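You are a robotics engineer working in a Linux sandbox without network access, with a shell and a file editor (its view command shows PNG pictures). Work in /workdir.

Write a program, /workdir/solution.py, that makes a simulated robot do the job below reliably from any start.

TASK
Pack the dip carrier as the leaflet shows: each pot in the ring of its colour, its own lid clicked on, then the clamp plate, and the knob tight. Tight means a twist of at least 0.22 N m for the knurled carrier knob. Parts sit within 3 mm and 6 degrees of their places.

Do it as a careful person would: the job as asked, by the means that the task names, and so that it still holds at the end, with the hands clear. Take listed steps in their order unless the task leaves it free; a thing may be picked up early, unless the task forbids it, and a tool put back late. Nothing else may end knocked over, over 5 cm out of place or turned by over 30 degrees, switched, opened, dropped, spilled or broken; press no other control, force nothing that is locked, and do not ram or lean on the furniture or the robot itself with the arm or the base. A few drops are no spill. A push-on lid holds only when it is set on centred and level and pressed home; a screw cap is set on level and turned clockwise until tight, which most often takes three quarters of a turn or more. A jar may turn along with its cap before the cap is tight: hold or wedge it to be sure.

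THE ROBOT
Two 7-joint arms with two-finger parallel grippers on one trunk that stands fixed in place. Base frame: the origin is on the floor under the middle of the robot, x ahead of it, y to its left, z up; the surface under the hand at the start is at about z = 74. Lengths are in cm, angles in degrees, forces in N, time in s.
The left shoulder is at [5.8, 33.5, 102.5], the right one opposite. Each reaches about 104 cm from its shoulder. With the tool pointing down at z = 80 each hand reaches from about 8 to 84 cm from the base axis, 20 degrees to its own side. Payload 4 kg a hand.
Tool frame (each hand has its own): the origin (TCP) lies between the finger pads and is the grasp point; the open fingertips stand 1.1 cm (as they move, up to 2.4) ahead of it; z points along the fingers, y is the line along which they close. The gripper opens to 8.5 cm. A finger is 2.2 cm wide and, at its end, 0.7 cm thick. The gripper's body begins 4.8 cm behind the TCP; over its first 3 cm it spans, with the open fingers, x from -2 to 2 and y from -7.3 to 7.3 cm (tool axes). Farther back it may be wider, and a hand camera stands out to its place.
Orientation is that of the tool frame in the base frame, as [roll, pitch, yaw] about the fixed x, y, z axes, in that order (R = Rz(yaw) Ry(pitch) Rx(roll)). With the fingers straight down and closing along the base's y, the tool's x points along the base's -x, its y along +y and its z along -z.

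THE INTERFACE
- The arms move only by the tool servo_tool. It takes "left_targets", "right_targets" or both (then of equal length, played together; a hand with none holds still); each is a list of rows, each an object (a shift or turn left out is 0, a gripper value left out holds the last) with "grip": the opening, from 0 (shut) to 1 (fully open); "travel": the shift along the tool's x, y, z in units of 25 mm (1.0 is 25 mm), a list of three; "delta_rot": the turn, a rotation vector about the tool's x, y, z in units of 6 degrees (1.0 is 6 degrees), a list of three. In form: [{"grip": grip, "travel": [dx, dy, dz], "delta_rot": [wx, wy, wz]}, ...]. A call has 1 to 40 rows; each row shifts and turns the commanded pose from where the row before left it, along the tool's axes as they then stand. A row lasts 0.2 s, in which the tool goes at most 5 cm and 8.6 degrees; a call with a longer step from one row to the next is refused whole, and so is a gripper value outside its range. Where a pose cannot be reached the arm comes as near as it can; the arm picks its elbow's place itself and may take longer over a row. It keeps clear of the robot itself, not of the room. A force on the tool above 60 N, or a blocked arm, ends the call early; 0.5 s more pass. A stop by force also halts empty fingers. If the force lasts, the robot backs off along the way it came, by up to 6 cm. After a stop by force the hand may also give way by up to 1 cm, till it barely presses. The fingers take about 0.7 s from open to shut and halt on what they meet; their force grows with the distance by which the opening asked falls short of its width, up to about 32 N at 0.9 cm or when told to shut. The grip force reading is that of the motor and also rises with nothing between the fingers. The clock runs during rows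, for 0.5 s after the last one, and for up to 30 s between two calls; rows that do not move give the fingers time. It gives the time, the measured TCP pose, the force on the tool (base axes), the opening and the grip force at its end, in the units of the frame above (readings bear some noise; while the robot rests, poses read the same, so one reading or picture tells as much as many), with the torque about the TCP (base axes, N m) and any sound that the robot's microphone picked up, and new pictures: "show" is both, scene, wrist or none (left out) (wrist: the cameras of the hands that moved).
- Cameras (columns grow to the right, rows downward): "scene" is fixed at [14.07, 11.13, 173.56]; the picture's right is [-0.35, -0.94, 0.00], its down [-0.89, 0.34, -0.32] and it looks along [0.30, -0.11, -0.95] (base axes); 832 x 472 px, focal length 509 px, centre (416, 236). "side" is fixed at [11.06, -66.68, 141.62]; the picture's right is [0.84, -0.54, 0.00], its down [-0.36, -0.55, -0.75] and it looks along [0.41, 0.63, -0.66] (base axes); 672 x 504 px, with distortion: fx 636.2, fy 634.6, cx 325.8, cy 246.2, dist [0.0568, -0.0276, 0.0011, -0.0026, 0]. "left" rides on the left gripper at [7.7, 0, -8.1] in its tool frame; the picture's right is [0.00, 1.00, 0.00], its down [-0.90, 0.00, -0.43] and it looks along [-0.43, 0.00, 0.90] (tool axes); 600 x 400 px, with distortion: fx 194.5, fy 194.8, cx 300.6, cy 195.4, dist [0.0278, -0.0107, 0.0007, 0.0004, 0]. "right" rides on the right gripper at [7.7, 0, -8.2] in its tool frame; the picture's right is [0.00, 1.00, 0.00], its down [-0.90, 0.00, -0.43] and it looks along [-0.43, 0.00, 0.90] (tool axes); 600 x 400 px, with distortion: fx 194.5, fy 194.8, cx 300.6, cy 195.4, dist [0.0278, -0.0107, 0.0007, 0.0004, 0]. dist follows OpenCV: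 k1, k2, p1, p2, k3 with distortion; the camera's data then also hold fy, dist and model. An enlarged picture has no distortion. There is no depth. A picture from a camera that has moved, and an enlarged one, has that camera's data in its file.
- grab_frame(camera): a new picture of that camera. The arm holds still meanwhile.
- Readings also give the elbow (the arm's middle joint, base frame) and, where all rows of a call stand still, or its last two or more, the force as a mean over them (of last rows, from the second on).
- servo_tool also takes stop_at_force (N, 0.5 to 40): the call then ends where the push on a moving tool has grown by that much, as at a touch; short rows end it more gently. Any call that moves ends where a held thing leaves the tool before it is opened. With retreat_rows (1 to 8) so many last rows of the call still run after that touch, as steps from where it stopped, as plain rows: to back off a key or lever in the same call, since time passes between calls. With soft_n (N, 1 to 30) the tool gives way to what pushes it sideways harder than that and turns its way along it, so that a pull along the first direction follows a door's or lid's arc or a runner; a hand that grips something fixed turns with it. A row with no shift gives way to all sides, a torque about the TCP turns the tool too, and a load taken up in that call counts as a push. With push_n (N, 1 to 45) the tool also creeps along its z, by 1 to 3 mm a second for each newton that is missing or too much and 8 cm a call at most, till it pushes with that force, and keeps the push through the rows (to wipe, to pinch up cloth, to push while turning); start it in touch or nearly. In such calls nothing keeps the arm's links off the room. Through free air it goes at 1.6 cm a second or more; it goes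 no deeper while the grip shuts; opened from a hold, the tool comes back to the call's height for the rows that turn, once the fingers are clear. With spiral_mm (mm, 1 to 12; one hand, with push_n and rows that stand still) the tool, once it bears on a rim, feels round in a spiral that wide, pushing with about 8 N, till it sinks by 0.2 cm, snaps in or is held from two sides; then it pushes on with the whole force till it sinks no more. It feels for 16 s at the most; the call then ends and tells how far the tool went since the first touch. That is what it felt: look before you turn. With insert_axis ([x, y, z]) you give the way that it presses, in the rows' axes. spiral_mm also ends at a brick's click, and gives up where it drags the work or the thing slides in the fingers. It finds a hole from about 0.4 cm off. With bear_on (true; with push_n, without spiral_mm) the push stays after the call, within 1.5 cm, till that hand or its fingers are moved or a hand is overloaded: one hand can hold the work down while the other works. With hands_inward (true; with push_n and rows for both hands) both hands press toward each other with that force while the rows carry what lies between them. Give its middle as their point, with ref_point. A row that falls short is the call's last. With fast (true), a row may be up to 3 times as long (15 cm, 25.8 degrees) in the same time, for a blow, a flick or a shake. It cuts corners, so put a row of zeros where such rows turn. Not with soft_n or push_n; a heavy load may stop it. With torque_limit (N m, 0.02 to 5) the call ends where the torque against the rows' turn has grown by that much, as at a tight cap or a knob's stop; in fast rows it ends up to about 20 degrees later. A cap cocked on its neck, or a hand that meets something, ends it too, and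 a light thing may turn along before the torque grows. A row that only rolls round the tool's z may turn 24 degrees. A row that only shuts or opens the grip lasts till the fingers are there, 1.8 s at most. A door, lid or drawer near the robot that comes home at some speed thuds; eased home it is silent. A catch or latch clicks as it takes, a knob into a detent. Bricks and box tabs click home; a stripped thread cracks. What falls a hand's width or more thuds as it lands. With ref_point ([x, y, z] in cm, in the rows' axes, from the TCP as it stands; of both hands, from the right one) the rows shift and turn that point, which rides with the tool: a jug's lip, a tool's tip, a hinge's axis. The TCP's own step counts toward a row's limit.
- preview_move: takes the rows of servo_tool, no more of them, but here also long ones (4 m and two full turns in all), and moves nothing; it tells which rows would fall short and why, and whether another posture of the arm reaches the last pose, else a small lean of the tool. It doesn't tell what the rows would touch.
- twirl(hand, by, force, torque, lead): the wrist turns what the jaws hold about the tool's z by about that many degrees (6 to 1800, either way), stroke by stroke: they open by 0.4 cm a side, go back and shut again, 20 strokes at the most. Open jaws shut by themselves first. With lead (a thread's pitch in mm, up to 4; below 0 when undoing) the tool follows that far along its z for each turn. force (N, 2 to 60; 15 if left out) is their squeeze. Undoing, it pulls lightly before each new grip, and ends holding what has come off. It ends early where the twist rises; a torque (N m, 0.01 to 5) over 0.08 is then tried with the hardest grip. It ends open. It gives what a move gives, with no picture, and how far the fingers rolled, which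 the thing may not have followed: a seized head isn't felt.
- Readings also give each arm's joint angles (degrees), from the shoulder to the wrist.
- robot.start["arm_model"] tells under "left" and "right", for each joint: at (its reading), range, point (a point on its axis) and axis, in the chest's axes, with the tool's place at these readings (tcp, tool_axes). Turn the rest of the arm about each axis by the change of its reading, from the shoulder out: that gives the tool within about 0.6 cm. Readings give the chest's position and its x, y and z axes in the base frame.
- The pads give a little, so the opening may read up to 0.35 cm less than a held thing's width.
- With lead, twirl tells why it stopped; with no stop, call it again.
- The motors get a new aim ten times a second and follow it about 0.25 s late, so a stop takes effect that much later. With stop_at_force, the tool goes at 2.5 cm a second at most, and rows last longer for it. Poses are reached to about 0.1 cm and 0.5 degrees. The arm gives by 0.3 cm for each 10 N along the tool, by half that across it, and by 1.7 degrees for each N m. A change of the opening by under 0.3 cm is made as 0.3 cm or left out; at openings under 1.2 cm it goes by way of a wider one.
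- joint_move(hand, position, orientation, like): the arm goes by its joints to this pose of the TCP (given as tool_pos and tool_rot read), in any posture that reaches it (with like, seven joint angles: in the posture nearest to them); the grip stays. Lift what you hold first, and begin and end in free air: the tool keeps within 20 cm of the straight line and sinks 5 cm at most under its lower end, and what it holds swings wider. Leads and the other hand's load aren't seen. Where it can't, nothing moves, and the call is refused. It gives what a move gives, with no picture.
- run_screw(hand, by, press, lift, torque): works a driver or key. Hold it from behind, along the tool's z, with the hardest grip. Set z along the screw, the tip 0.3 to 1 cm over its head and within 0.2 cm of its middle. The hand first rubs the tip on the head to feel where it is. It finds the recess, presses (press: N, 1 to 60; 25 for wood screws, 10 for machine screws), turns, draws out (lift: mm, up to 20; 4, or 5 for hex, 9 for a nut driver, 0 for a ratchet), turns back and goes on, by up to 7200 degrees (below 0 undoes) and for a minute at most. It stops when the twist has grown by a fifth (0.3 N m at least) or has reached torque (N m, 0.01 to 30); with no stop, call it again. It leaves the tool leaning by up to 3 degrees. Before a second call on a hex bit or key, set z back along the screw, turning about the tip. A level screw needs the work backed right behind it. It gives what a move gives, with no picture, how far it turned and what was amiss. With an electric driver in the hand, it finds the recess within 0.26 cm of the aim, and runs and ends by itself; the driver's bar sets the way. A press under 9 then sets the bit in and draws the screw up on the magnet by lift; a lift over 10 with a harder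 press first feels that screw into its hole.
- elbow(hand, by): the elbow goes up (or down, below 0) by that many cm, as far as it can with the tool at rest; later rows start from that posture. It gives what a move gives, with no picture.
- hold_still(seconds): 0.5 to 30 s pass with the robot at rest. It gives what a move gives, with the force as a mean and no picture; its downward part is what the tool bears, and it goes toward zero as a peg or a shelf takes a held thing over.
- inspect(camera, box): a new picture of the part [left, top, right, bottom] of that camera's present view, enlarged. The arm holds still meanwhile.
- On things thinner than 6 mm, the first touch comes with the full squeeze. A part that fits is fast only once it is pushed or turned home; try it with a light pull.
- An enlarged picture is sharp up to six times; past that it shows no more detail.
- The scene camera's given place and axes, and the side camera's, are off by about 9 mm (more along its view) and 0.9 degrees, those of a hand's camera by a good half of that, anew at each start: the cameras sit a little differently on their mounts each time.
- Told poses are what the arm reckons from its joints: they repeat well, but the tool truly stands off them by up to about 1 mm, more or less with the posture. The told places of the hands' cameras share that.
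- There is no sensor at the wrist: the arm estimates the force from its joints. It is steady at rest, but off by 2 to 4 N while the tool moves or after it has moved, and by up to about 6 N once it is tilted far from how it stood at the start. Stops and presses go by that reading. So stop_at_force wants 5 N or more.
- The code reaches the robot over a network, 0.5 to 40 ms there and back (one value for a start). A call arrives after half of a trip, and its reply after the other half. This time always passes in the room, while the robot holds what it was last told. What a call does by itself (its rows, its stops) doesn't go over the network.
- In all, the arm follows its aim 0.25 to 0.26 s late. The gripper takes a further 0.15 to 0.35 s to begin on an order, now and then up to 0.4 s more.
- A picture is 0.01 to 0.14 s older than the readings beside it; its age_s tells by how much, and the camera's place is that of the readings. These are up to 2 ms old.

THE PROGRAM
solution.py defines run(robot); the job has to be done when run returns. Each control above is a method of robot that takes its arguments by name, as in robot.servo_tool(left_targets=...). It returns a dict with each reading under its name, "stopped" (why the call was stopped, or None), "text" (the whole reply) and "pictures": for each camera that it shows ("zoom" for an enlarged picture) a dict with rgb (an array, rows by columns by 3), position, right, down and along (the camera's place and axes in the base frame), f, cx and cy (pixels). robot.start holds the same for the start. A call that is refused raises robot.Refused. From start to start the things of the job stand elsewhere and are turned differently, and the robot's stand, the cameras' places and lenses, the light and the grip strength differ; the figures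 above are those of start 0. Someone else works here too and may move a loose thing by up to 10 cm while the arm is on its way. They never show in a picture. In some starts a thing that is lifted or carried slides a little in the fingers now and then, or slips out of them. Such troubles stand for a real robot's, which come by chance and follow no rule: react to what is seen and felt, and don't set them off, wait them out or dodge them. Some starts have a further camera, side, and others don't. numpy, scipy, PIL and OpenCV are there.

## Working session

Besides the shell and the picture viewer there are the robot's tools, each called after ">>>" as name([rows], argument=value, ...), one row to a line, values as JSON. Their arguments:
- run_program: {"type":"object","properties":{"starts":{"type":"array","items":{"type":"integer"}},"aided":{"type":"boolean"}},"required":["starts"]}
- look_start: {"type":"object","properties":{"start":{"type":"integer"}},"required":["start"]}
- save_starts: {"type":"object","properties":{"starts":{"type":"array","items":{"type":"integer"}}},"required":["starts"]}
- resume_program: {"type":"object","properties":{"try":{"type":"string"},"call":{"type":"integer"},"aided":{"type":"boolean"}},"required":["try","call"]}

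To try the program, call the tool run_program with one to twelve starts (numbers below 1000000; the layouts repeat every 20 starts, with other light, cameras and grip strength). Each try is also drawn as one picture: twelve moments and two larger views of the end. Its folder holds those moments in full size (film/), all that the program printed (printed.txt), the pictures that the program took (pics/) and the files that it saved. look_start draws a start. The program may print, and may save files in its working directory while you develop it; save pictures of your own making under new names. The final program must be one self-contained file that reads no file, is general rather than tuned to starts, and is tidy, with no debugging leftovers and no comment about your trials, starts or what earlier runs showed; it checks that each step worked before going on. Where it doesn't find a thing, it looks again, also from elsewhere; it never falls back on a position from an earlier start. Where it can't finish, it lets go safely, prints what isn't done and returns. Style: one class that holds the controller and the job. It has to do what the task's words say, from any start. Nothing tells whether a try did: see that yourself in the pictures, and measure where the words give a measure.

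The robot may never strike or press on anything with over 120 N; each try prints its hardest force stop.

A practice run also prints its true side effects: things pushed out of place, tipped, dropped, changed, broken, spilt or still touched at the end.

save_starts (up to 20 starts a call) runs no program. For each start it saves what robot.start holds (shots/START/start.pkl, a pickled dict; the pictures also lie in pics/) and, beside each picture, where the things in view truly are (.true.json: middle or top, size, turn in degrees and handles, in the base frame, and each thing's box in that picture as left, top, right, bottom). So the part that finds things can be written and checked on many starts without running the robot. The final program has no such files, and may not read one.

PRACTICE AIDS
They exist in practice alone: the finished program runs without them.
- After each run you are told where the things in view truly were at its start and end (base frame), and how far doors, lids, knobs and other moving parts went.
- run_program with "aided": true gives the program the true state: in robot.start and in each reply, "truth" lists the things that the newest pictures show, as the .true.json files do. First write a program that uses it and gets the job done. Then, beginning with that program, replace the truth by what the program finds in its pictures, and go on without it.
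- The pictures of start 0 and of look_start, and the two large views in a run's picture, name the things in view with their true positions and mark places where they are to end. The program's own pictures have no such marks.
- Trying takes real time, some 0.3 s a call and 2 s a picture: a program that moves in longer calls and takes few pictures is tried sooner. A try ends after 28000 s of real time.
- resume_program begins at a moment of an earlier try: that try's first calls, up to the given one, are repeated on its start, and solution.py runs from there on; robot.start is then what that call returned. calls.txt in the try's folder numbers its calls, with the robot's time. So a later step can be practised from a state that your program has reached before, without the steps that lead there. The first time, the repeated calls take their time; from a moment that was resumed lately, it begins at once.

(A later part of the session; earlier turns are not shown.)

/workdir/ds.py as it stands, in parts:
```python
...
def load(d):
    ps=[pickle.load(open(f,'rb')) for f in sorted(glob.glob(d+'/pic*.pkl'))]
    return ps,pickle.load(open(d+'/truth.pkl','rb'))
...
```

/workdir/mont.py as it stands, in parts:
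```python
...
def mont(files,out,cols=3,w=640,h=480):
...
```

```bash
cd /workdir && ls && cat vis.py
```

```text
all.txt
cal.pkl
ds.py
e1.py
f1.py
f2.py
fit0.py
lib.py
mont.py
pics
runs
shots
solution.py
start0
t1.py
t2.py
t3.py
t4.py
t5.py
t6.py
v
vis.py
x0.pkl
x1.pkl
"""Pack the dip carrier: pots into their rings, lids clicked on, clamp plate, knob tight.

Lengths are in cm, angles in degrees, forces in N. Every part is round, so it is found by
fitting its outline to the edges in the hand cameras' pictures.
"""
from types import SimpleNamespace as Record

import cv2
import numpy as np
from scipy.ndimage import gaussian_filter1d, maximum_filter, maximum_filter1d
from scipy.optimize import least_squares
from scipy.spatial.transform import Rotation

UP = np.array([0.0, 0.0, 1.0])
COLOURS = ("white", "blue", "green", "yellow", "red")
TABLE_Z, BOARD = 74.0, 0.8
BASE_RADIUS, BASE_HEIGHT = 10.3, 1.6
RING_CIRCLE, RING_OUTER, RING_INNER, RING_HEIGHT = 6.8, 3.07, 2.44, 1.25
POST_RADIUS, POST_HEIGHT = 0.4, 7.3
RINGS = RING_CIRCLE * np.array([[np.cos(a), np.sin(a), 0] for a in np.radians(72 * np.arange(5))])

# A part's place is the middle of its top face (the plate's: of its hub; the carrier's: of its
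# base). Its solids are cylinders, as (radius, top, bottom) along its axis from there.
SOLIDS = {
    "pot": [(2.35, 0, -4.0)],
    "lid": [(2.75, 0, -1.1)],
    "plate": [(1.3, 0, -1.4), (5.8, -1.4, -1.7)],
    "knob": [(1.68, 0, -2.0), (1.0, -2.0, -2.5)],
    "carrier": [(POST_RADIUS, POST_HEIGHT, 0)],
}


# ---------------------------------------------------------------- geometry

def unit(v):
    return v / np.maximum(np.linalg.norm(v, axis=-1, keepdims=True), 1e-9)


def turn(vector):
    return Rotation.from_rotvec(vector, degrees=True).as_matrix()


def swing(a, b):
    """The shortest rotation that takes direction a to direction b."""
    return turn(unit(np.cross(a, b)) * angle(a, b))


def angle(a, b):
    return float(np.degrees(np.arctan2(np.linalg.norm(np.cross(a, b)), np.dot(a, b))))


def flat_distance(a, b):
    return float(np.hypot(a[0] - b[0], a[1] - b[1]))


def make_body(kind, pos, rot=None, colour=None):
    return Record(kind=kind, colour=colour, pos=np.array(pos, float),
                  rot=np.eye(3) if rot is None else rot, score=0.0)


def moved(body, pos=None, rot=None):
    return make_body(body.kind, body.pos if pos is None else pos,
                     body.rot if rot is None else rot, body.colour)


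def tilt_of(body):
    return angle(body.rot[:, 2], UP)


def cylinders(body):
    """The body's solids as (middle of the top, axis, radius, length)."""
    axis = body.rot[:, 2]
    return [(body.pos + axis * top, axis, radius, top - bottom)
            for radius, top, bottom in SOLIDS[body.kind]]


def z_range(body):
    """Height of the body's lowest and highest point."""
    heights = [top[2] - axis[2] * depth + side * radius * np.hypot(axis[0], axis[1])
               for top, axis, radius, length in cylinders(body)
               for depth in (0, length) for side in (-1, 1)]
    return min(heights), max(heights)


def tip_reach(width):
    """How far the fingertips stand ahead of the TCP; they swing on 5.7 cm links."""
    return np.sqrt(5.714 ** 2 - (width / 2 - 0.49) ** 2) - 3.27


def finger_cylinders(pos, rot, width):
    """Pads, brackets and links of both fingers, coarsely."""
    layout = [(-0.7, 0.4, 0, 0.42), (0, 0.4, 0, 0.42), (0.7, 0.4, 0, 0.42),
              (0, 1.0, 0.9, 0.95), (0, 1.9, 3.7, 1.9)]
    return [(pos + rot @ [x, side * (width / 2 + out), tip_reach(width) - back], rot[:, 2], radius, 8.0)
            for side in (-1, 1) for x, out, back, radius in layout]


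def hidden(points, eye, solids):
    """Which points lie behind one of the cylinders, seen from the eye."""
    blocked = np.zeros(len(points), bool)
    ray = eye - points
    for top, axis, radius, length in solids:
        start = points - top
        h, dh = start @ axis, ray @ axis + 1e-9
        ends = np.sort([-h / dh, (-length - h) / dh], axis=0).clip(0.004, 1)
        side, dside = start - np.outer(h, axis), ray - np.outer(dh, axis)
        t = np.clip(-(side * dside).sum(1) / ((dside ** 2).sum(1) + 1e-9), ends[0], ends[1])
        blocked |= (ends[0] < ends[1]) & (((side + t[:, None] * dside) ** 2).sum(1) < radius ** 2)
    return blocked


# ---------------------------------------------------------------- outlines

def contour(style, radius, height, count, centre=(0, 0, 0), bottom=None):
    """Rows (x, y, z, radius, a, b, straight) of points on one visible edge of a cylinder.

    A point lies a + b * graze round from the side that faces the camera, graze being the
    angle at which the line of sight touches the wall.
    """
    s = (np.arange(count) + 0.5) / count * 2 - 1
    a, b, z = {
        "rim": (np.pi * s, 0 * s, height + 0 * s),
        "foot": (0 * s, 0.85 * s, height + 0 * s),
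        "back": (np.pi + 1.6 * s, 0 * s, height + 0 * s),
        "well": (np.pi + 1.1 * s, 0 * s, height + 0 * s),
        "wall": (0 * s, np.sign(s), height + np.abs(s) * ((bottom or 0) - height)),
    }[style]
    return np.column_stack([centre[0] + 0 * s, centre[1] + 0 * s, z, radius + 0 * s, a, b,
                            (style == "wall") + 0 * s])


OUTLINES = {kind: np.vstack(rows) for kind, rows in {
    "pot": [contour("back", 2.31, -0.04, 28), contour("rim", 2.05, 0, 48), contour("foot", 2.33, -3.95, 22),
            contour("well", 2.05, -0.75, 14), contour("wall", 2.35, -0.5, 20, bottom=-3.7)],
    "lid": [contour("rim", 2.75, 0, 72), contour("foot", 2.75, -1.1, 28)],
    "plate": [contour("rim", 5.8, -1.4, 90), contour("rim", 1.3, 0, 24), contour("rim", 0.46, 0, 12),
              contour("foot", 1.3, -1.4, 8), contour("wall", 1.3, -0.2, 6, bottom=-1.2)],
    "knob": [contour("back", 1.63, 0, 30), contour("rim", 1.63, 0, 24), contour("foot", 1.65, -2.0, 26),
             contour("wall", 1.68, -0.3, 14, bottom=-1.8)],
    "carrier": [contour("rim", BASE_RADIUS, 0, 90), contour("rim", 0.32, POST_HEIGHT, 8)]
    + [rows for ring in RINGS for rows in (
        contour("rim", RING_OUTER, RING_HEIGHT, 36, ring), contour("foot", RING_OUTER, 0, 12, ring),
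        contour("rim", RING_INNER, RING_HEIGHT - 0.2, 28, ring))],
}.items()}


def outline(body, eye):
    """Points on the body's edges as seen from the eye, their tangents, and which are in sight."""
    rows = OUTLINES[body.kind]
    axis, radius, straight = body.rot[:, 2], rows[:, 3], rows[:, 6] > 0
    centres = body.pos + rows[:, :3] @ body.rot.T
    above = (eye - centres) @ axis
    toward = eye - centres - np.outer(above, axis) + 1e-6 * body.rot[:, 0]
    distance = np.linalg.norm(toward, axis=1)
    toward = unit(toward)
    phase = (rows[:, 4] + rows[:, 5] * np.arccos(np.minimum(radius / distance, 1)))[:, None]
    outward = toward * np.cos(phase) + np.cross(axis, toward) * np.sin(phase)
    tangents = np.where(straight[:, None], axis, np.cross(axis, outward))
    in_sight = (rows[:, 5] == 0) | (distance > radius + 0.12 * np.abs(above))
    return centres + outward * radius[:, None], tangents, in_sight


# ---------------------------------------------------------------- pictures

def make_view(picture, mount, tool, width):
    """A picture made ready for edge fitting; mount is the camera's error (shift, turn)."""
    rgb = picture["rgb"].astype(np.float32)
    image = cv2.GaussianBlur(np.log(rgb + 0.4 * rgb.mean(2, keepdims=True) + 14), (0, 0), 0.8)
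    axes = Rotation.from_matrix(np.array([picture[k] for k in ("right", "down", "along")]).T).as_matrix()
    view = Record(rgb=rgb, image=image, told=(np.array(picture["position"], float), axes),
                  f=picture["f"], centre=np.array([picture["cx"], picture["cy"]]) - 0.5,
                  grain=float(np.median(np.linalg.norm(image[:, 2:] - image[:, :-2], axis=2))) / 2,
                  fingers=finger_cylinders(*tool, width))
    return remount(view, mount)


def remount(view, mount):
    view.eye = view.told[0] + view.told[1] @ mount[:3]
    view.axes = view.told[1] @ turn(mount[3:])
    return view


def project(view, points):
    local = (points - view.eye) @ view.axes
    return view.centre + view.f * local[..., :2] / np.maximum(local[..., 2:], 0.1)


def in_frame(view, pixels, margin=4):
    height, width = view.image.shape[:2]
    return ((pixels > margin) & (pixels < [width - 1 - margin, height - 1 - margin])).all(-1)


def sample(image, pixels):
    return cv2.remap(image, pixels.astype(np.float32), None, cv2.INTER_LINEAR,
                     borderMode=cv2.BORDER_REPLICATE)


def scan_edges(body, view, reach, others=()):
    """Scan the picture across the body's outline, by reach cm to either side.

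    Gives for each point in sight the edges along its scan line (0..1), where they lie (cm), and
    how a shift and a turn of the body move the point along that line.
    """
    points, tangents, keep = outline(body, view.eye)
    pixels = project(view, points)
    keep &= in_frame(view, pixels)
    solids = view.fingers + [c for other in others for c in cylinders(other)]
    keep[keep] = ~hidden(points[keep], view.eye, solids)
    if keep.sum() < 8:
        return None
    points, tangents, pixels = points[keep], tangents[keep], pixels[keep]
    along = unit(project(view, points + 0.01 * tangents) - pixels)
    across = along[:, ::-1] * [1, -1]
    motion = np.stack([((project(view, points + step) - pixels) * across).sum(1)
                       for step in 0.01 * np.eye(3)], 1) / 0.01
    scale = np.linalg.norm(motion, axis=1).mean()
    half = int(np.ceil(reach * scale)) + 3
    line = pixels[:, None] + across[:, None] * np.arange(-half - 1, half + 2)[:, None]
    strips = [sample(view.image, line + k * along[:, None]) for k in (-1.8, 0, 1.8)]
    mean = sum(strips) / 3
    slope = np.linalg.norm(mean[:, 2:] - mean[:, :-2], axis=2) / 2
    skew = np.linalg.norm(strips[2] - strips[0], axis=2)[:, 1:-1] / 3.6
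    before, after = np.roll(slope, 1, 1), np.roll(slope, -1, 1)
    peak = (slope >= before) & (slope > after)
    peak[:, [0, -1]] = False
    floor = 1.5 * view.grain + 0.006
    edges = peak * slope ** 3 / (slope ** 3 + floor ** 3) * np.clip(1 - (1.5 * skew / (slope + 1e-6)) ** 2, 0, 1)
    edges *= np.sqrt(slope / (maximum_filter1d(slope, 7, axis=1) + 1e-6))
    shift = np.where(peak, 0.5 * (before - after) / np.minimum(before - 2 * slope + after, -1e-6), 0)
    motion /= scale
    return Record(points=points, pixels=pixels, across=across, scale=scale, half=half, edges=edges,
                  offsets=(np.arange(-half, half + 1) + shift) / scale, share=keep.mean(),
                  motion=np.hstack([motion, np.radians(np.cross(points - body.pos, motion))]))


def nearest_edges(scan, blur):
    """For each point of a scan the offset of its likeliest edge, and how well that fits (0..1)."""
    blur = max(blur, 0.9 / scan.scale)
    fits = scan.edges * np.exp(-0.5 * (scan.offsets / blur) ** 2)
    rows, best = np.arange(len(fits)), fits.argmax(1)
    return scan.offsets[rows, best], fits[rows, best]


def fit(body, views, spread, reach, others=(), polish=True):
    """The body, moved so that its outline lies on the pictures' edges, with a score (0..1).

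    spread is the doubt about its place and turn (x, y, z in cm, then in degrees), reach how far
    off its outline may be. A random search closes in, least squares finish.
    """
    random = np.random.default_rng(1)
    stiffness = np.diag(1 / np.maximum(spread, 1e-3) ** 2)
    body, total = moved(body), np.zeros(6)
    stages = [r for r in reach * 0.62 ** np.arange(8) if r > 0.07]
    for stage, search in [(r, True) for r in stages] + [(r, False) for r in (0.07, 0.045, 0.03)[:3 * polish]]:
        scans = [s for s in (scan_edges(body, v, 2.5 * stage, others) for v in views) if s]
        if not scans:
            return body
        motion = np.vstack([s.motion for s in scans])
        if search:
            root = np.linalg.cholesky(np.linalg.inv(motion.T @ motion / len(motion) * 5 / stage ** 2 + stiffness))
            tables = [gaussian_filter1d(s.edges, max(0.22 * stage * s.scale, 0.7), axis=1, mode="constant")
                      * 2.5 * max(0.22 * stage * s.scale, 0.7) for s in scans]
            step = np.zeros(6)
            for size in (1.0, 0.5, 0.25):
                steps = step + size * random.standard_normal((300, 6)) @ root.T
                steps[0] = step
                gain = -0.008 * len(motion) * np.einsum("ij,jk,ik->i", steps + total, stiffness, steps + total)
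                for s, table in zip(scans, tables):
                    cells = np.rint(s.motion @ steps.T * s.scale + s.half).clip(0, 2 * s.half).astype(int)
                    gain += np.take_along_axis(np.minimum(table, 1), cells, 1).sum(0)
                step = steps[gain.argmax()]
        else:
            offsets, weights = np.hstack([nearest_edges(s, stage) for s in scans])
            weighted = motion.T * weights / 0.08 ** 2
            step = np.linalg.solve(weighted @ motion + stiffness, weighted @ offsets - stiffness @ total)
        total += step
        body.pos, body.rot = body.pos + step[:3], turn(step[3:]) @ body.rot
    body.score = support(body, views, others)
    return body


def support(body, views, others=()):
    """The share of the body's outline that the pictures show as edges."""
    scans = [s for s in (scan_edges(body, v, 0.15, others) for v in views) if s]
    if sum(s.share for s in scans) < 0.25:
        return 0.0
    return float(np.concatenate([nearest_edges(s, 0.05)[1] for s in scans]).mean())


def tint(body, views, radius, height=0.0, centre=(0, 0, 0)):
    """Median colour on a circle of the body, as shares of red, green and blue, and brightness."""
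    phase = np.linspace(0, 2 * np.pi, 40, endpoint=False)
    circle = np.column_stack([radius * np.cos(phase), radius * np.sin(phase), height + 0 * phase])
    points = body.pos + (circle + centre) @ body.rot.T
    seen = [np.empty((0, 3))]
    for view in views:
        pixels = project(view, points)
        keep = in_frame(view, pixels) & ~hidden(points, view.eye, view.fingers)
        seen.append(sample(view.rgb, pixels[None])[0][keep] + 2)
    seen = np.vstack(seen)
    if not len(seen):
        return np.zeros(3), 0.0
    return np.median(seen / seen.sum(1, keepdims=True), axis=0), float(np.median(seen.mean(1)))


GRID = 0.2


def circle_map(view, xs, ys, z, radius, blur=0.2):
    """For each cell of a level grid, how much of a circle about it the picture shows."""
    pixels = project(view, np.stack([*np.meshgrid(xs, ys, indexing="ij"), np.full((len(xs), len(ys)), z)], -1))
    level = cv2.GaussianBlur(sample(view.image, pixels), (0, 0), 0.7)
    gx, gy = (cv2.Sobel(level, cv2.CV_32F, *d, scale=1 / 8) for d in ((0, 1), (1, 0)))
    xx, yy, xy = (gx * gx).sum(2), (gy * gy).sum(2), (gx * gy).sum(2)
    norm = in_frame(view, pixels) / (cv2.dilate(xx + yy, np.ones((3, 3))) + 0.03 ** 2)
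    span = np.arange(-int(radius / GRID) - 4, int(radius / GRID) + 5) * GRID
    u, v = np.meshgrid(span, span, indexing="ij")
    ring = np.exp(-0.5 * ((np.hypot(u, v) - radius) / blur) ** 2) * GRID / (4 * np.pi * radius)
    phase = 2 * np.arctan2(v, u)
    return sum(cv2.filter2D(field * norm, -1, ring * wave, borderType=cv2.BORDER_CONSTANT)
               for field, wave in ((xx - yy, np.cos(phase)), (2 * xy, np.sin(phase))))


def spot_carrier(view, z, others=()):
    """The likeliest place of the five rings in one picture."""
    xs, ys = view.eye[0] + np.arange(-35, 35, GRID), view.eye[1] + np.arange(-40, 40, GRID)
    rings = sum(circle_map(view, xs, ys, z + RING_HEIGHT, r) for r in (RING_OUTER, RING_INNER))
    base = circle_map(view, xs, ys, z, BASE_RADIUS, 0.3)
    best = (-np.inf, None)
    for yaw in range(0, 72, 3):
        shifts = np.rint(RINGS @ turn(UP * yaw).T / GRID).astype(int)
        votes = 3 * base + sum(np.roll(rings, -shift[:2], (0, 1)) for shift in shifts)
        i, j = np.unravel_index(votes.argmax(), votes.shape)
        if votes[i, j] > best[0]:
            best = (votes[i, j], make_body("carrier", [xs[i], ys[j], z], turn(UP * yaw)))
    return fit(best[1], [view], (1, 1, 1, 1, 1, 4), 0.4, others)


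def calibrate(carrier, views):
    """The camera's error on its mount and the carrier's place, from views round the carrier."""
    matches = []
    for view in views:
        seen = fit(carrier, [view], (1, 1, 1, 1, 1, 3), 1.1)
        scan = scan_edges(seen, view, 0.15)
        if seen.score > 0.4:
            offsets, weights = nearest_edges(scan, 0.05)
            matches.append((view, (scan.points - seen.pos) @ seen.rot, scan, offsets, np.sqrt(weights)))
    if len(matches) < 3:
        return None

    def placed(x):
        return moved(carrier, carrier.pos + [x[6], x[7], 0], turn(UP * x[8]) @ carrier.rot)

    def misfit(x):
        body = placed(x)
        errors = [weights * (((project(remount(view, x[:6]), body.pos + local @ body.rot.T) - scan.pixels)
                              * scan.across).sum(1) / scan.scale - offsets)
                  for view, local, scan, offsets, weights in matches]
        return np.concatenate(errors + [0.1 * x[:6]])

    result = least_squares(misfit, np.zeros(9))
    return result.x[:6], placed(result.x), float(np.std(result.fun))
```

```bash
cd /workdir && cat lib.py t6.py ds.py e1.py mont.py; ls runs; ls runs/007_start1 | head -50
```

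```text
import numpy as np, cv2, pickle, json
from scipy.spatial.transform import Rotation as Rot
def down(yaw=0.0):
    return Rot.from_euler('z',yaw,degrees=True).as_matrix()@np.diag([-1.,1.,-1.])
class Bot:
    def __init__(s,robot):
        s.r=robot; s.last=robot.start; s.n=0
    def pose(s,h):
        return np.array(s.last[h+'_tool_pos'],float),Rot.from_euler('xyz',s.last[h+'_tool_rot'],degrees=True).as_matrix()
    def rows(s,h,p,R=None,grip=None,step=4.0,ang=8.0):
        p0,R0=s.pose(h)
        if R is None: R=R0
        rv=Rot.from_matrix(R0.T@R).as_rotvec(degrees=True)
        d=np.array(p,float)-p0
        n=max(1,int(np.ceil(max(np.linalg.norm(d)/step,np.linalg.norm(rv)/ang))))
        out=[];Rc=R0
        for i in range(n):
            row={'travel':list(map(float,Rc.T@d/n/2.5)),'delta_rot':list(map(float,rv/n/6))}
            if grip is not None: row['grip']=float(grip)
            out.append(row); Rc=Rc@Rot.from_rotvec(rv/n,degrees=True).as_matrix()
        return out
    def servo(s,h,rows,**k):
        s.last=s.r.servo_tool(**{h+'_targets':rows},**k); s.rep(h); return s.last
    def rep(s,h):
        l=s.last
        print(h,'t',l['time_s'],l[h+'_tool_pos'],l[h+'_tool_rot'],'F',l[h+'_force'],'M',l[h+'_moment'],'w',l[h+'_gripper_width'],l[h+'_finger_force'],'stop',l['stopped'],{k:v for k,v in l.items() if not k.startswith(('left','right','chest')) and k not in('text','pictures','time_s','stopped','truth')})
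    def go(s,h,p,R=None,grip=None,step=4.0,ang=8.0,**k):
        return s.servo(h,s.rows(h,p,R,grip,step,ang)+([] if 'stop_at_force' in k else [{'travel':[0,0,0]}]*2),**k)
    def grip(s,h,g,**k):
        return s.servo(h,[{'grip':float(g)}],**k)
    def pic(s,cam,box=None):
        if box is None: r=s.r.grab_frame(camera=cam); return r['pictures'][cam]
        r=s.r.inspect(camera=cam,box=list(box)); return r['pictures']['zoom']
    def aim(s,h,target,radius,tag=''):
        """zoom on a ball"""
        p,R=s.pose(h)
        c=p+R@np.array([7.7,0,-8.15]); Rc=R@np.array([[0,1,0],[-.9,0,-.43],[-.43,0,.9]]).T
        q=Rc.T@(np.array(target)-c); u=300.6+194.5*q[0]/q[2]; v=195.4+194.5*q[1]/q[2]
        r=194.5*radius/q[2]*np.linalg.norm(q)/q[2]
        box=[max(0,u-1.5*r),max(0,v-r),min(600,u+1.5*r),min(400,v+r)]
        rep=s.r.inspect(camera=h,box=[int(b) for b in box])
        pic=dict(rep['pictures']['zoom']); pic['tool']=(p,R); pic['hand']=h; pic['tag']=tag; pic['width']=s.last[h+'_gripper_width']
        s.n+=1; pickle.dump(pic,open(f'pic{s.n:03d}_{tag}.pkl','wb'))
        return pic
def tilt(yaw,pitch):
    return down(yaw)@Rot.from_euler('y',pitch,degrees=True).as_matrix()

def tip(w): return 1.05+np.sqrt(5.714**2-(3.759-(8.5-w)/2)**2)-4.304
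def truth(b,name=None):
    r=b.r.grab_frame(camera='scene'); T={t['name']:t for t in r['truth']}
    r=b.r.grab_frame(camera='side'); T.update({t['name']:t for t in r['truth']})
    if name: print('  TRUTH',T.get(name))
    return T
def fine(b,h,p,R):
    b.go(h,p,R)
    for i in range(3):
        if np.linalg.norm((b.pose(h)[0]-p)[:2])<.05: break
        b.go(h,p,R)
def run(robot):
    b=Bot(robot); b.rep=lambda h:None
    T={t['name']:t for t in robot.start['truth']}
    pickle.dump(T,open('truth.pkl','wb'))
    C=np.array(T['slate dip carrier']['centre']); C[2]=76
    park=dict(left=[38,40,100],right=[38,-40,100])
    def shot(h,box,tag):
        pic=dict(robot.inspect(camera=h,box=box)['pictures']['zoom']); pic.update(tool=b.pose(h),hand=h,tag=tag,width=b.last[h+'_gripper_width'])
        b.n+=1; pickle.dump(pic,open(f'pic{b.n:03d}_{tag}.pkl','wb'))
    b.go('left',park['left'],down(0))
    for h,sg in (('right',-1),('left',1)):
        b.go(h,[44,sg*10,100],down(0)); shot(h,[60,0,540,320],'first')
        for yaw,off,z in [(15,1.5,88.5),(-45,-3,96),(-120,1.5,88.5),(-60,2,89)]:
            R=down(yaw); b.go(h,np.array([C[0],C[1],z])-R[:,0]*off,R); b.aim(h,C,11.5,'carrier')
        print(h,b.last[h+'_joint angles'],b.last[h+'_elbow'],b.pose(h)[0])
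        for dx,dy in [(3,18),(-10,18),(-10,34),(3,34)]:
            b.go(h,[C[0]+dx,C[1]+sg*dy,96],down(0)); shot(h,[90,0,510,280],'survey')
        names=[n for n in T if n.split()[-1] in('pot','lid','plate','knob') and (T[n]['centre'][1]-C[1])*sg>0]
        names.sort(key=lambda n:(-(T[n]['tilt']>2),-(n.split()[-1]=='knob'),np.random.rand()))
        for n in names[:4 if h=='right' else 2]:
            c=np.array(T[n]['centre']); top=T[n]['foot_top_z'][1]; R=down(np.random.uniform(-100,10))
            b.go(h,[c[0],c[1],top+12],R,grip=.85); b.aim(h,c,8,'A_'+n.replace(' ','_'))
            b.go(h,[c[0],c[1],max(top+3.3,82)],R); b.aim(h,c,7 if 'plate' in n else 4.5,'B_'+n.replace(' ','_'))
            b.go(h,[c[0],c[1],88],R)
        b.go(h,park[h],down(0),grip=1)
        print(h,b.last[h+'_joint angles'],b.last[h+'_elbow'],b.pose(h)[0])
import pickle,glob,numpy as np,cv2,re,time
from mont import mont
def load(d):
    ps=[pickle.load(open(f,'rb')) for f in sorted(glob.glob(d+'/pic*.pkl'))]
    return ps,pickle.load(open(d+'/truth.pkl','rb'))
def draw(V,view,bodies,gain=1.4,k=2,others=()):
    im=cv2.resize(np.clip(view.rgb[...,::-1]*gain,0,255).astype(np.uint8),None,fx=k,fy=k,interpolation=cv2.INTER_CUBIC)
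    for b in bodies:
        s=V.scan_edges(b,view,.15,others)
        if not s: continue
        o,w=V.nearest_edges(s,.05)
        for u,ww in zip(s.pixels,w): cv2.circle(im,tuple(np.round(((u+.5)*k-.5)*8).astype(int)),12,(255,255,0) if ww>.4 else (255,0,255),-1,cv2.LINE_AA,3)
        cv2.putText(im,f'{b.colour or ""} {b.kind} {b.score:.2f} t{V.tilt_of(b):.0f}',tuple((V.project(view,b.pos)*k-[60,0]).astype(int)),0,.7,(255,255,255),2)
    return im
from ds import *
import vis as V
np.set_printoptions(precision=2,suppress=True)
out={}
for d in sorted(glob.glob('runs/007_*')):
    ps,T=load(d)
    for h in('right','left'):
        mk=lambda p,m=np.zeros(6):V.make_view(p,m,p['tool'],p['width'])
        t0=time.time()
        c=V.spot_carrier(mk([p for p in ps if p['hand']==h and p['tag']=='first'][0]),75.6)
        vs=[mk(p) for p in ps if p['hand']==h and p['tag']=='carrier']
        c0=V.make_body('carrier',[*c.pos[:2],75.6],V.turn(V.UP*np.degrees(np.arctan2(c.rot[1,0],c.rot[0,0]))))
        t1=time.time(); m,c1,e=V.calibrate(c0,vs)
        print(d[9:],h,'%.2f'%c.score,c.pos,m,c1.pos[:2]-T['slate dip carrier']['centre'][:2],'%.1f'%((np.degrees(np.arctan2(c1.rot[1,0],c1.rot[0,0]))-T['slate dip carrier']['yaw'])%72),'%.3f'%e,np.array([V.support(c1,[V.remount(v,m)]) for v in vs]),'%.3f'%vs[0].grain,'%.1f %.1f'%(t1-t0,time.time()-t1))
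        out[d,h]=(m,c1)
pickle.dump(out,open('cal.pkl','wb'))
import sys,cv2,numpy as np
def mont(files,out,cols=3,w=640,h=480):
    ims=[]
    for f in files:
        im=cv2.imread(f) if isinstance(f,str) else f
        s=min(w/im.shape[1],h/im.shape[0]); im=cv2.resize(im,None,fx=s,fy=s,interpolation=cv2.INTER_AREA if s<1 else cv2.INTER_CUBIC)
        c=np.zeros((h,w,3),np.uint8); c[:im.shape[0],:im.shape[1]]=im[:h,:w]
        if isinstance(f,str): cv2.putText(c,f.split('/')[-1],(4,14),0,.5,(0,255,255),1)
        ims.append(c)
    while len(ims)%cols: ims.append(ims[0]*0)
    cv2.imwrite(out,np.vstack([np.hstack(ims[i:i+cols]) for i in range(0,len(ims),cols)]))
if __name__=='__main__':
    mont(sys.argv[5:],sys.argv[1],int(sys.argv[2]),int(sys.argv[3]),int(sys.argv[4]))
002_start0
003_start0
004_start0
005_start0
006_start0
007_start1
007_start13
007_start14
007_start17
007_start7
007_start9
calls.txt
film
film.png
pic001_first.pkl
pic002_carrier.pkl
pic003_carrier.pkl
pic004_carrier.pkl
pic005_carrier.pkl
pic006_survey.pkl
pic007_survey.pkl
pic008_survey.pkl
pic009_survey.pkl
pic010_A_red_dip_pot.pkl
pic011_B_red_dip_pot.pkl
pic012_A_knurled_carrier_knob.pkl
pic013_B_knurled_carrier_knob.pkl
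pic014_A_blue_dip_pot.pkl
pic015_B_blue_dip_pot.pkl
pic016_A_white_dip_lid.pkl
pic017_B_white_dip_lid.pkl
pic018_first.pkl
pic019_carrier.pkl
pic020_carrier.pkl
pic021_carrier.pkl
pic022_carrier.pkl
pic023_survey.pkl
pic024_survey.pkl
pic025_survey.pkl
pic026_survey.pkl
pic027_A_green_dip_lid.pkl
pic028_B_green_dip_lid.pkl
pic029_A_red_dip_lid.pkl
pic030_B_red_dip_lid.pkl
pics
printed.txt
solution.py
truth.pkl
```

```bash
cd /workdir && cat > e2.py <<'E'
from ds import *
import vis as V
ps,T=load('runs/007_start1')
print(json.dumps(T,indent=None)[:3000]) if 0 else None
for n,t in T.items(): print(n,{k:v for k,v in t.items() if k not in('name','box')})
ims=[p['rgb'][...,::-1].copy() for p in ps if p['tag']=='survey']
mont(ims,'v/s.png',4,480,320)
E
python3 e2.py
```

```text
slate dip carrier {'centre': [52.6, 1.1, 78.5], 'size': [20.6, 20.6, 8.9], 'yaw': -91.0, 'tilt': 0, 'foot_top_z': [74.0, 82.9]}
red dip pot {'centre': [37.0, -14.6, 76.6], 'size': [4.7, 4.7, 4.0], 'yaw': -132.0, 'tilt': 20, 'foot_top_z': [73.6, 79.7]}
yellow dip pot {'centre': [52.9, 19.0, 76.8], 'size': [4.7, 4.7, 4.0], 'yaw': 86.0, 'tilt': 0, 'foot_top_z': [74.8, 78.8]}
green dip pot {'centre': [41.8, 19.0, 76.8], 'size': [4.7, 4.7, 4.0], 'yaw': 90.0, 'tilt': 0, 'foot_top_z': [74.8, 78.8]}
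blue dip pot {'centre': [60.8, -36.2, 76.8], 'size': [4.7, 4.7, 4.0], 'yaw': 48.0, 'tilt': 0, 'foot_top_z': [74.8, 78.8]}
white dip pot {'centre': [43.4, 28.2, 76.8], 'size': [4.7, 4.7, 4.0], 'yaw': -46.0, 'tilt': 0, 'foot_top_z': [74.8, 78.8]}
clamp plate {'centre': [61.6, -18.5, 75.6], 'size': [11.6, 11.6, 1.7], 'yaw': 90.0, 'tilt': 0, 'foot_top_z': [74.8, 76.5]}
red dip lid {'centre': [59.8, 19.0, 75.3], 'size': [5.5, 5.5, 1.1], 'yaw': 90.0, 'tilt': 0, 'foot_top_z': [74.8, 75.9]}
yellow dip lid {'centre': [50.0, -17.0, 75.3], 'size': [5.5, 5.5, 1.1], 'yaw': 90.0, 'tilt': 0, 'foot_top_z': [74.8, 75.9]}
green dip lid {'centre': [59.7, 31.7, 75.3], 'size': [5.5, 5.5, 1.1], 'yaw': 8.0, 'tilt': 0, 'foot_top_z': [74.8, 75.9]}
blue dip lid {'centre': [50.8, 28.0, 75.3], 'size': [5.5, 5.5, 1.1], 'yaw': 90.0, 'tilt': 0, 'foot_top_z': [74.8, 75.9]}
white dip lid {'centre': [39.1, -28.6, 75.3], 'size': [5.5, 5.5, 1.1], 'yaw': 168.0, 'tilt': 0, 'foot_top_z': [74.8, 75.9]}
knurled carrier knob {'centre': [47.3, -34.7, 76.0], 'size': [3.4, 3.4, 2.5], 'yaw': 67.0, 'tilt': 0, 'foot_top_z': [74.8, 77.3]}
dip pot board {'centre': [52.8, 26.0, 74.4], 'size': [25.0, 30.0, 0.8], 'yaw': -90.0, 'tilt': 0, 'foot_top_z': [74.0, 74.8]}
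dip lid board {'centre': [52.8, -24.0, 74.4], 'size': [25.0, 30.0, 0.8], 'yaw': -90.0, 'tilt': 0, 'foot_top_z': [74.0, 74.8]}
dip carrier leaflet {'centre': [84.4, 2.1, 87.3], 'size': [42.0, 19.3, 26.5], 'yaw': -79.0, 'tilt': 0, 'foot_top_z': [74.0, 100.5]}
```

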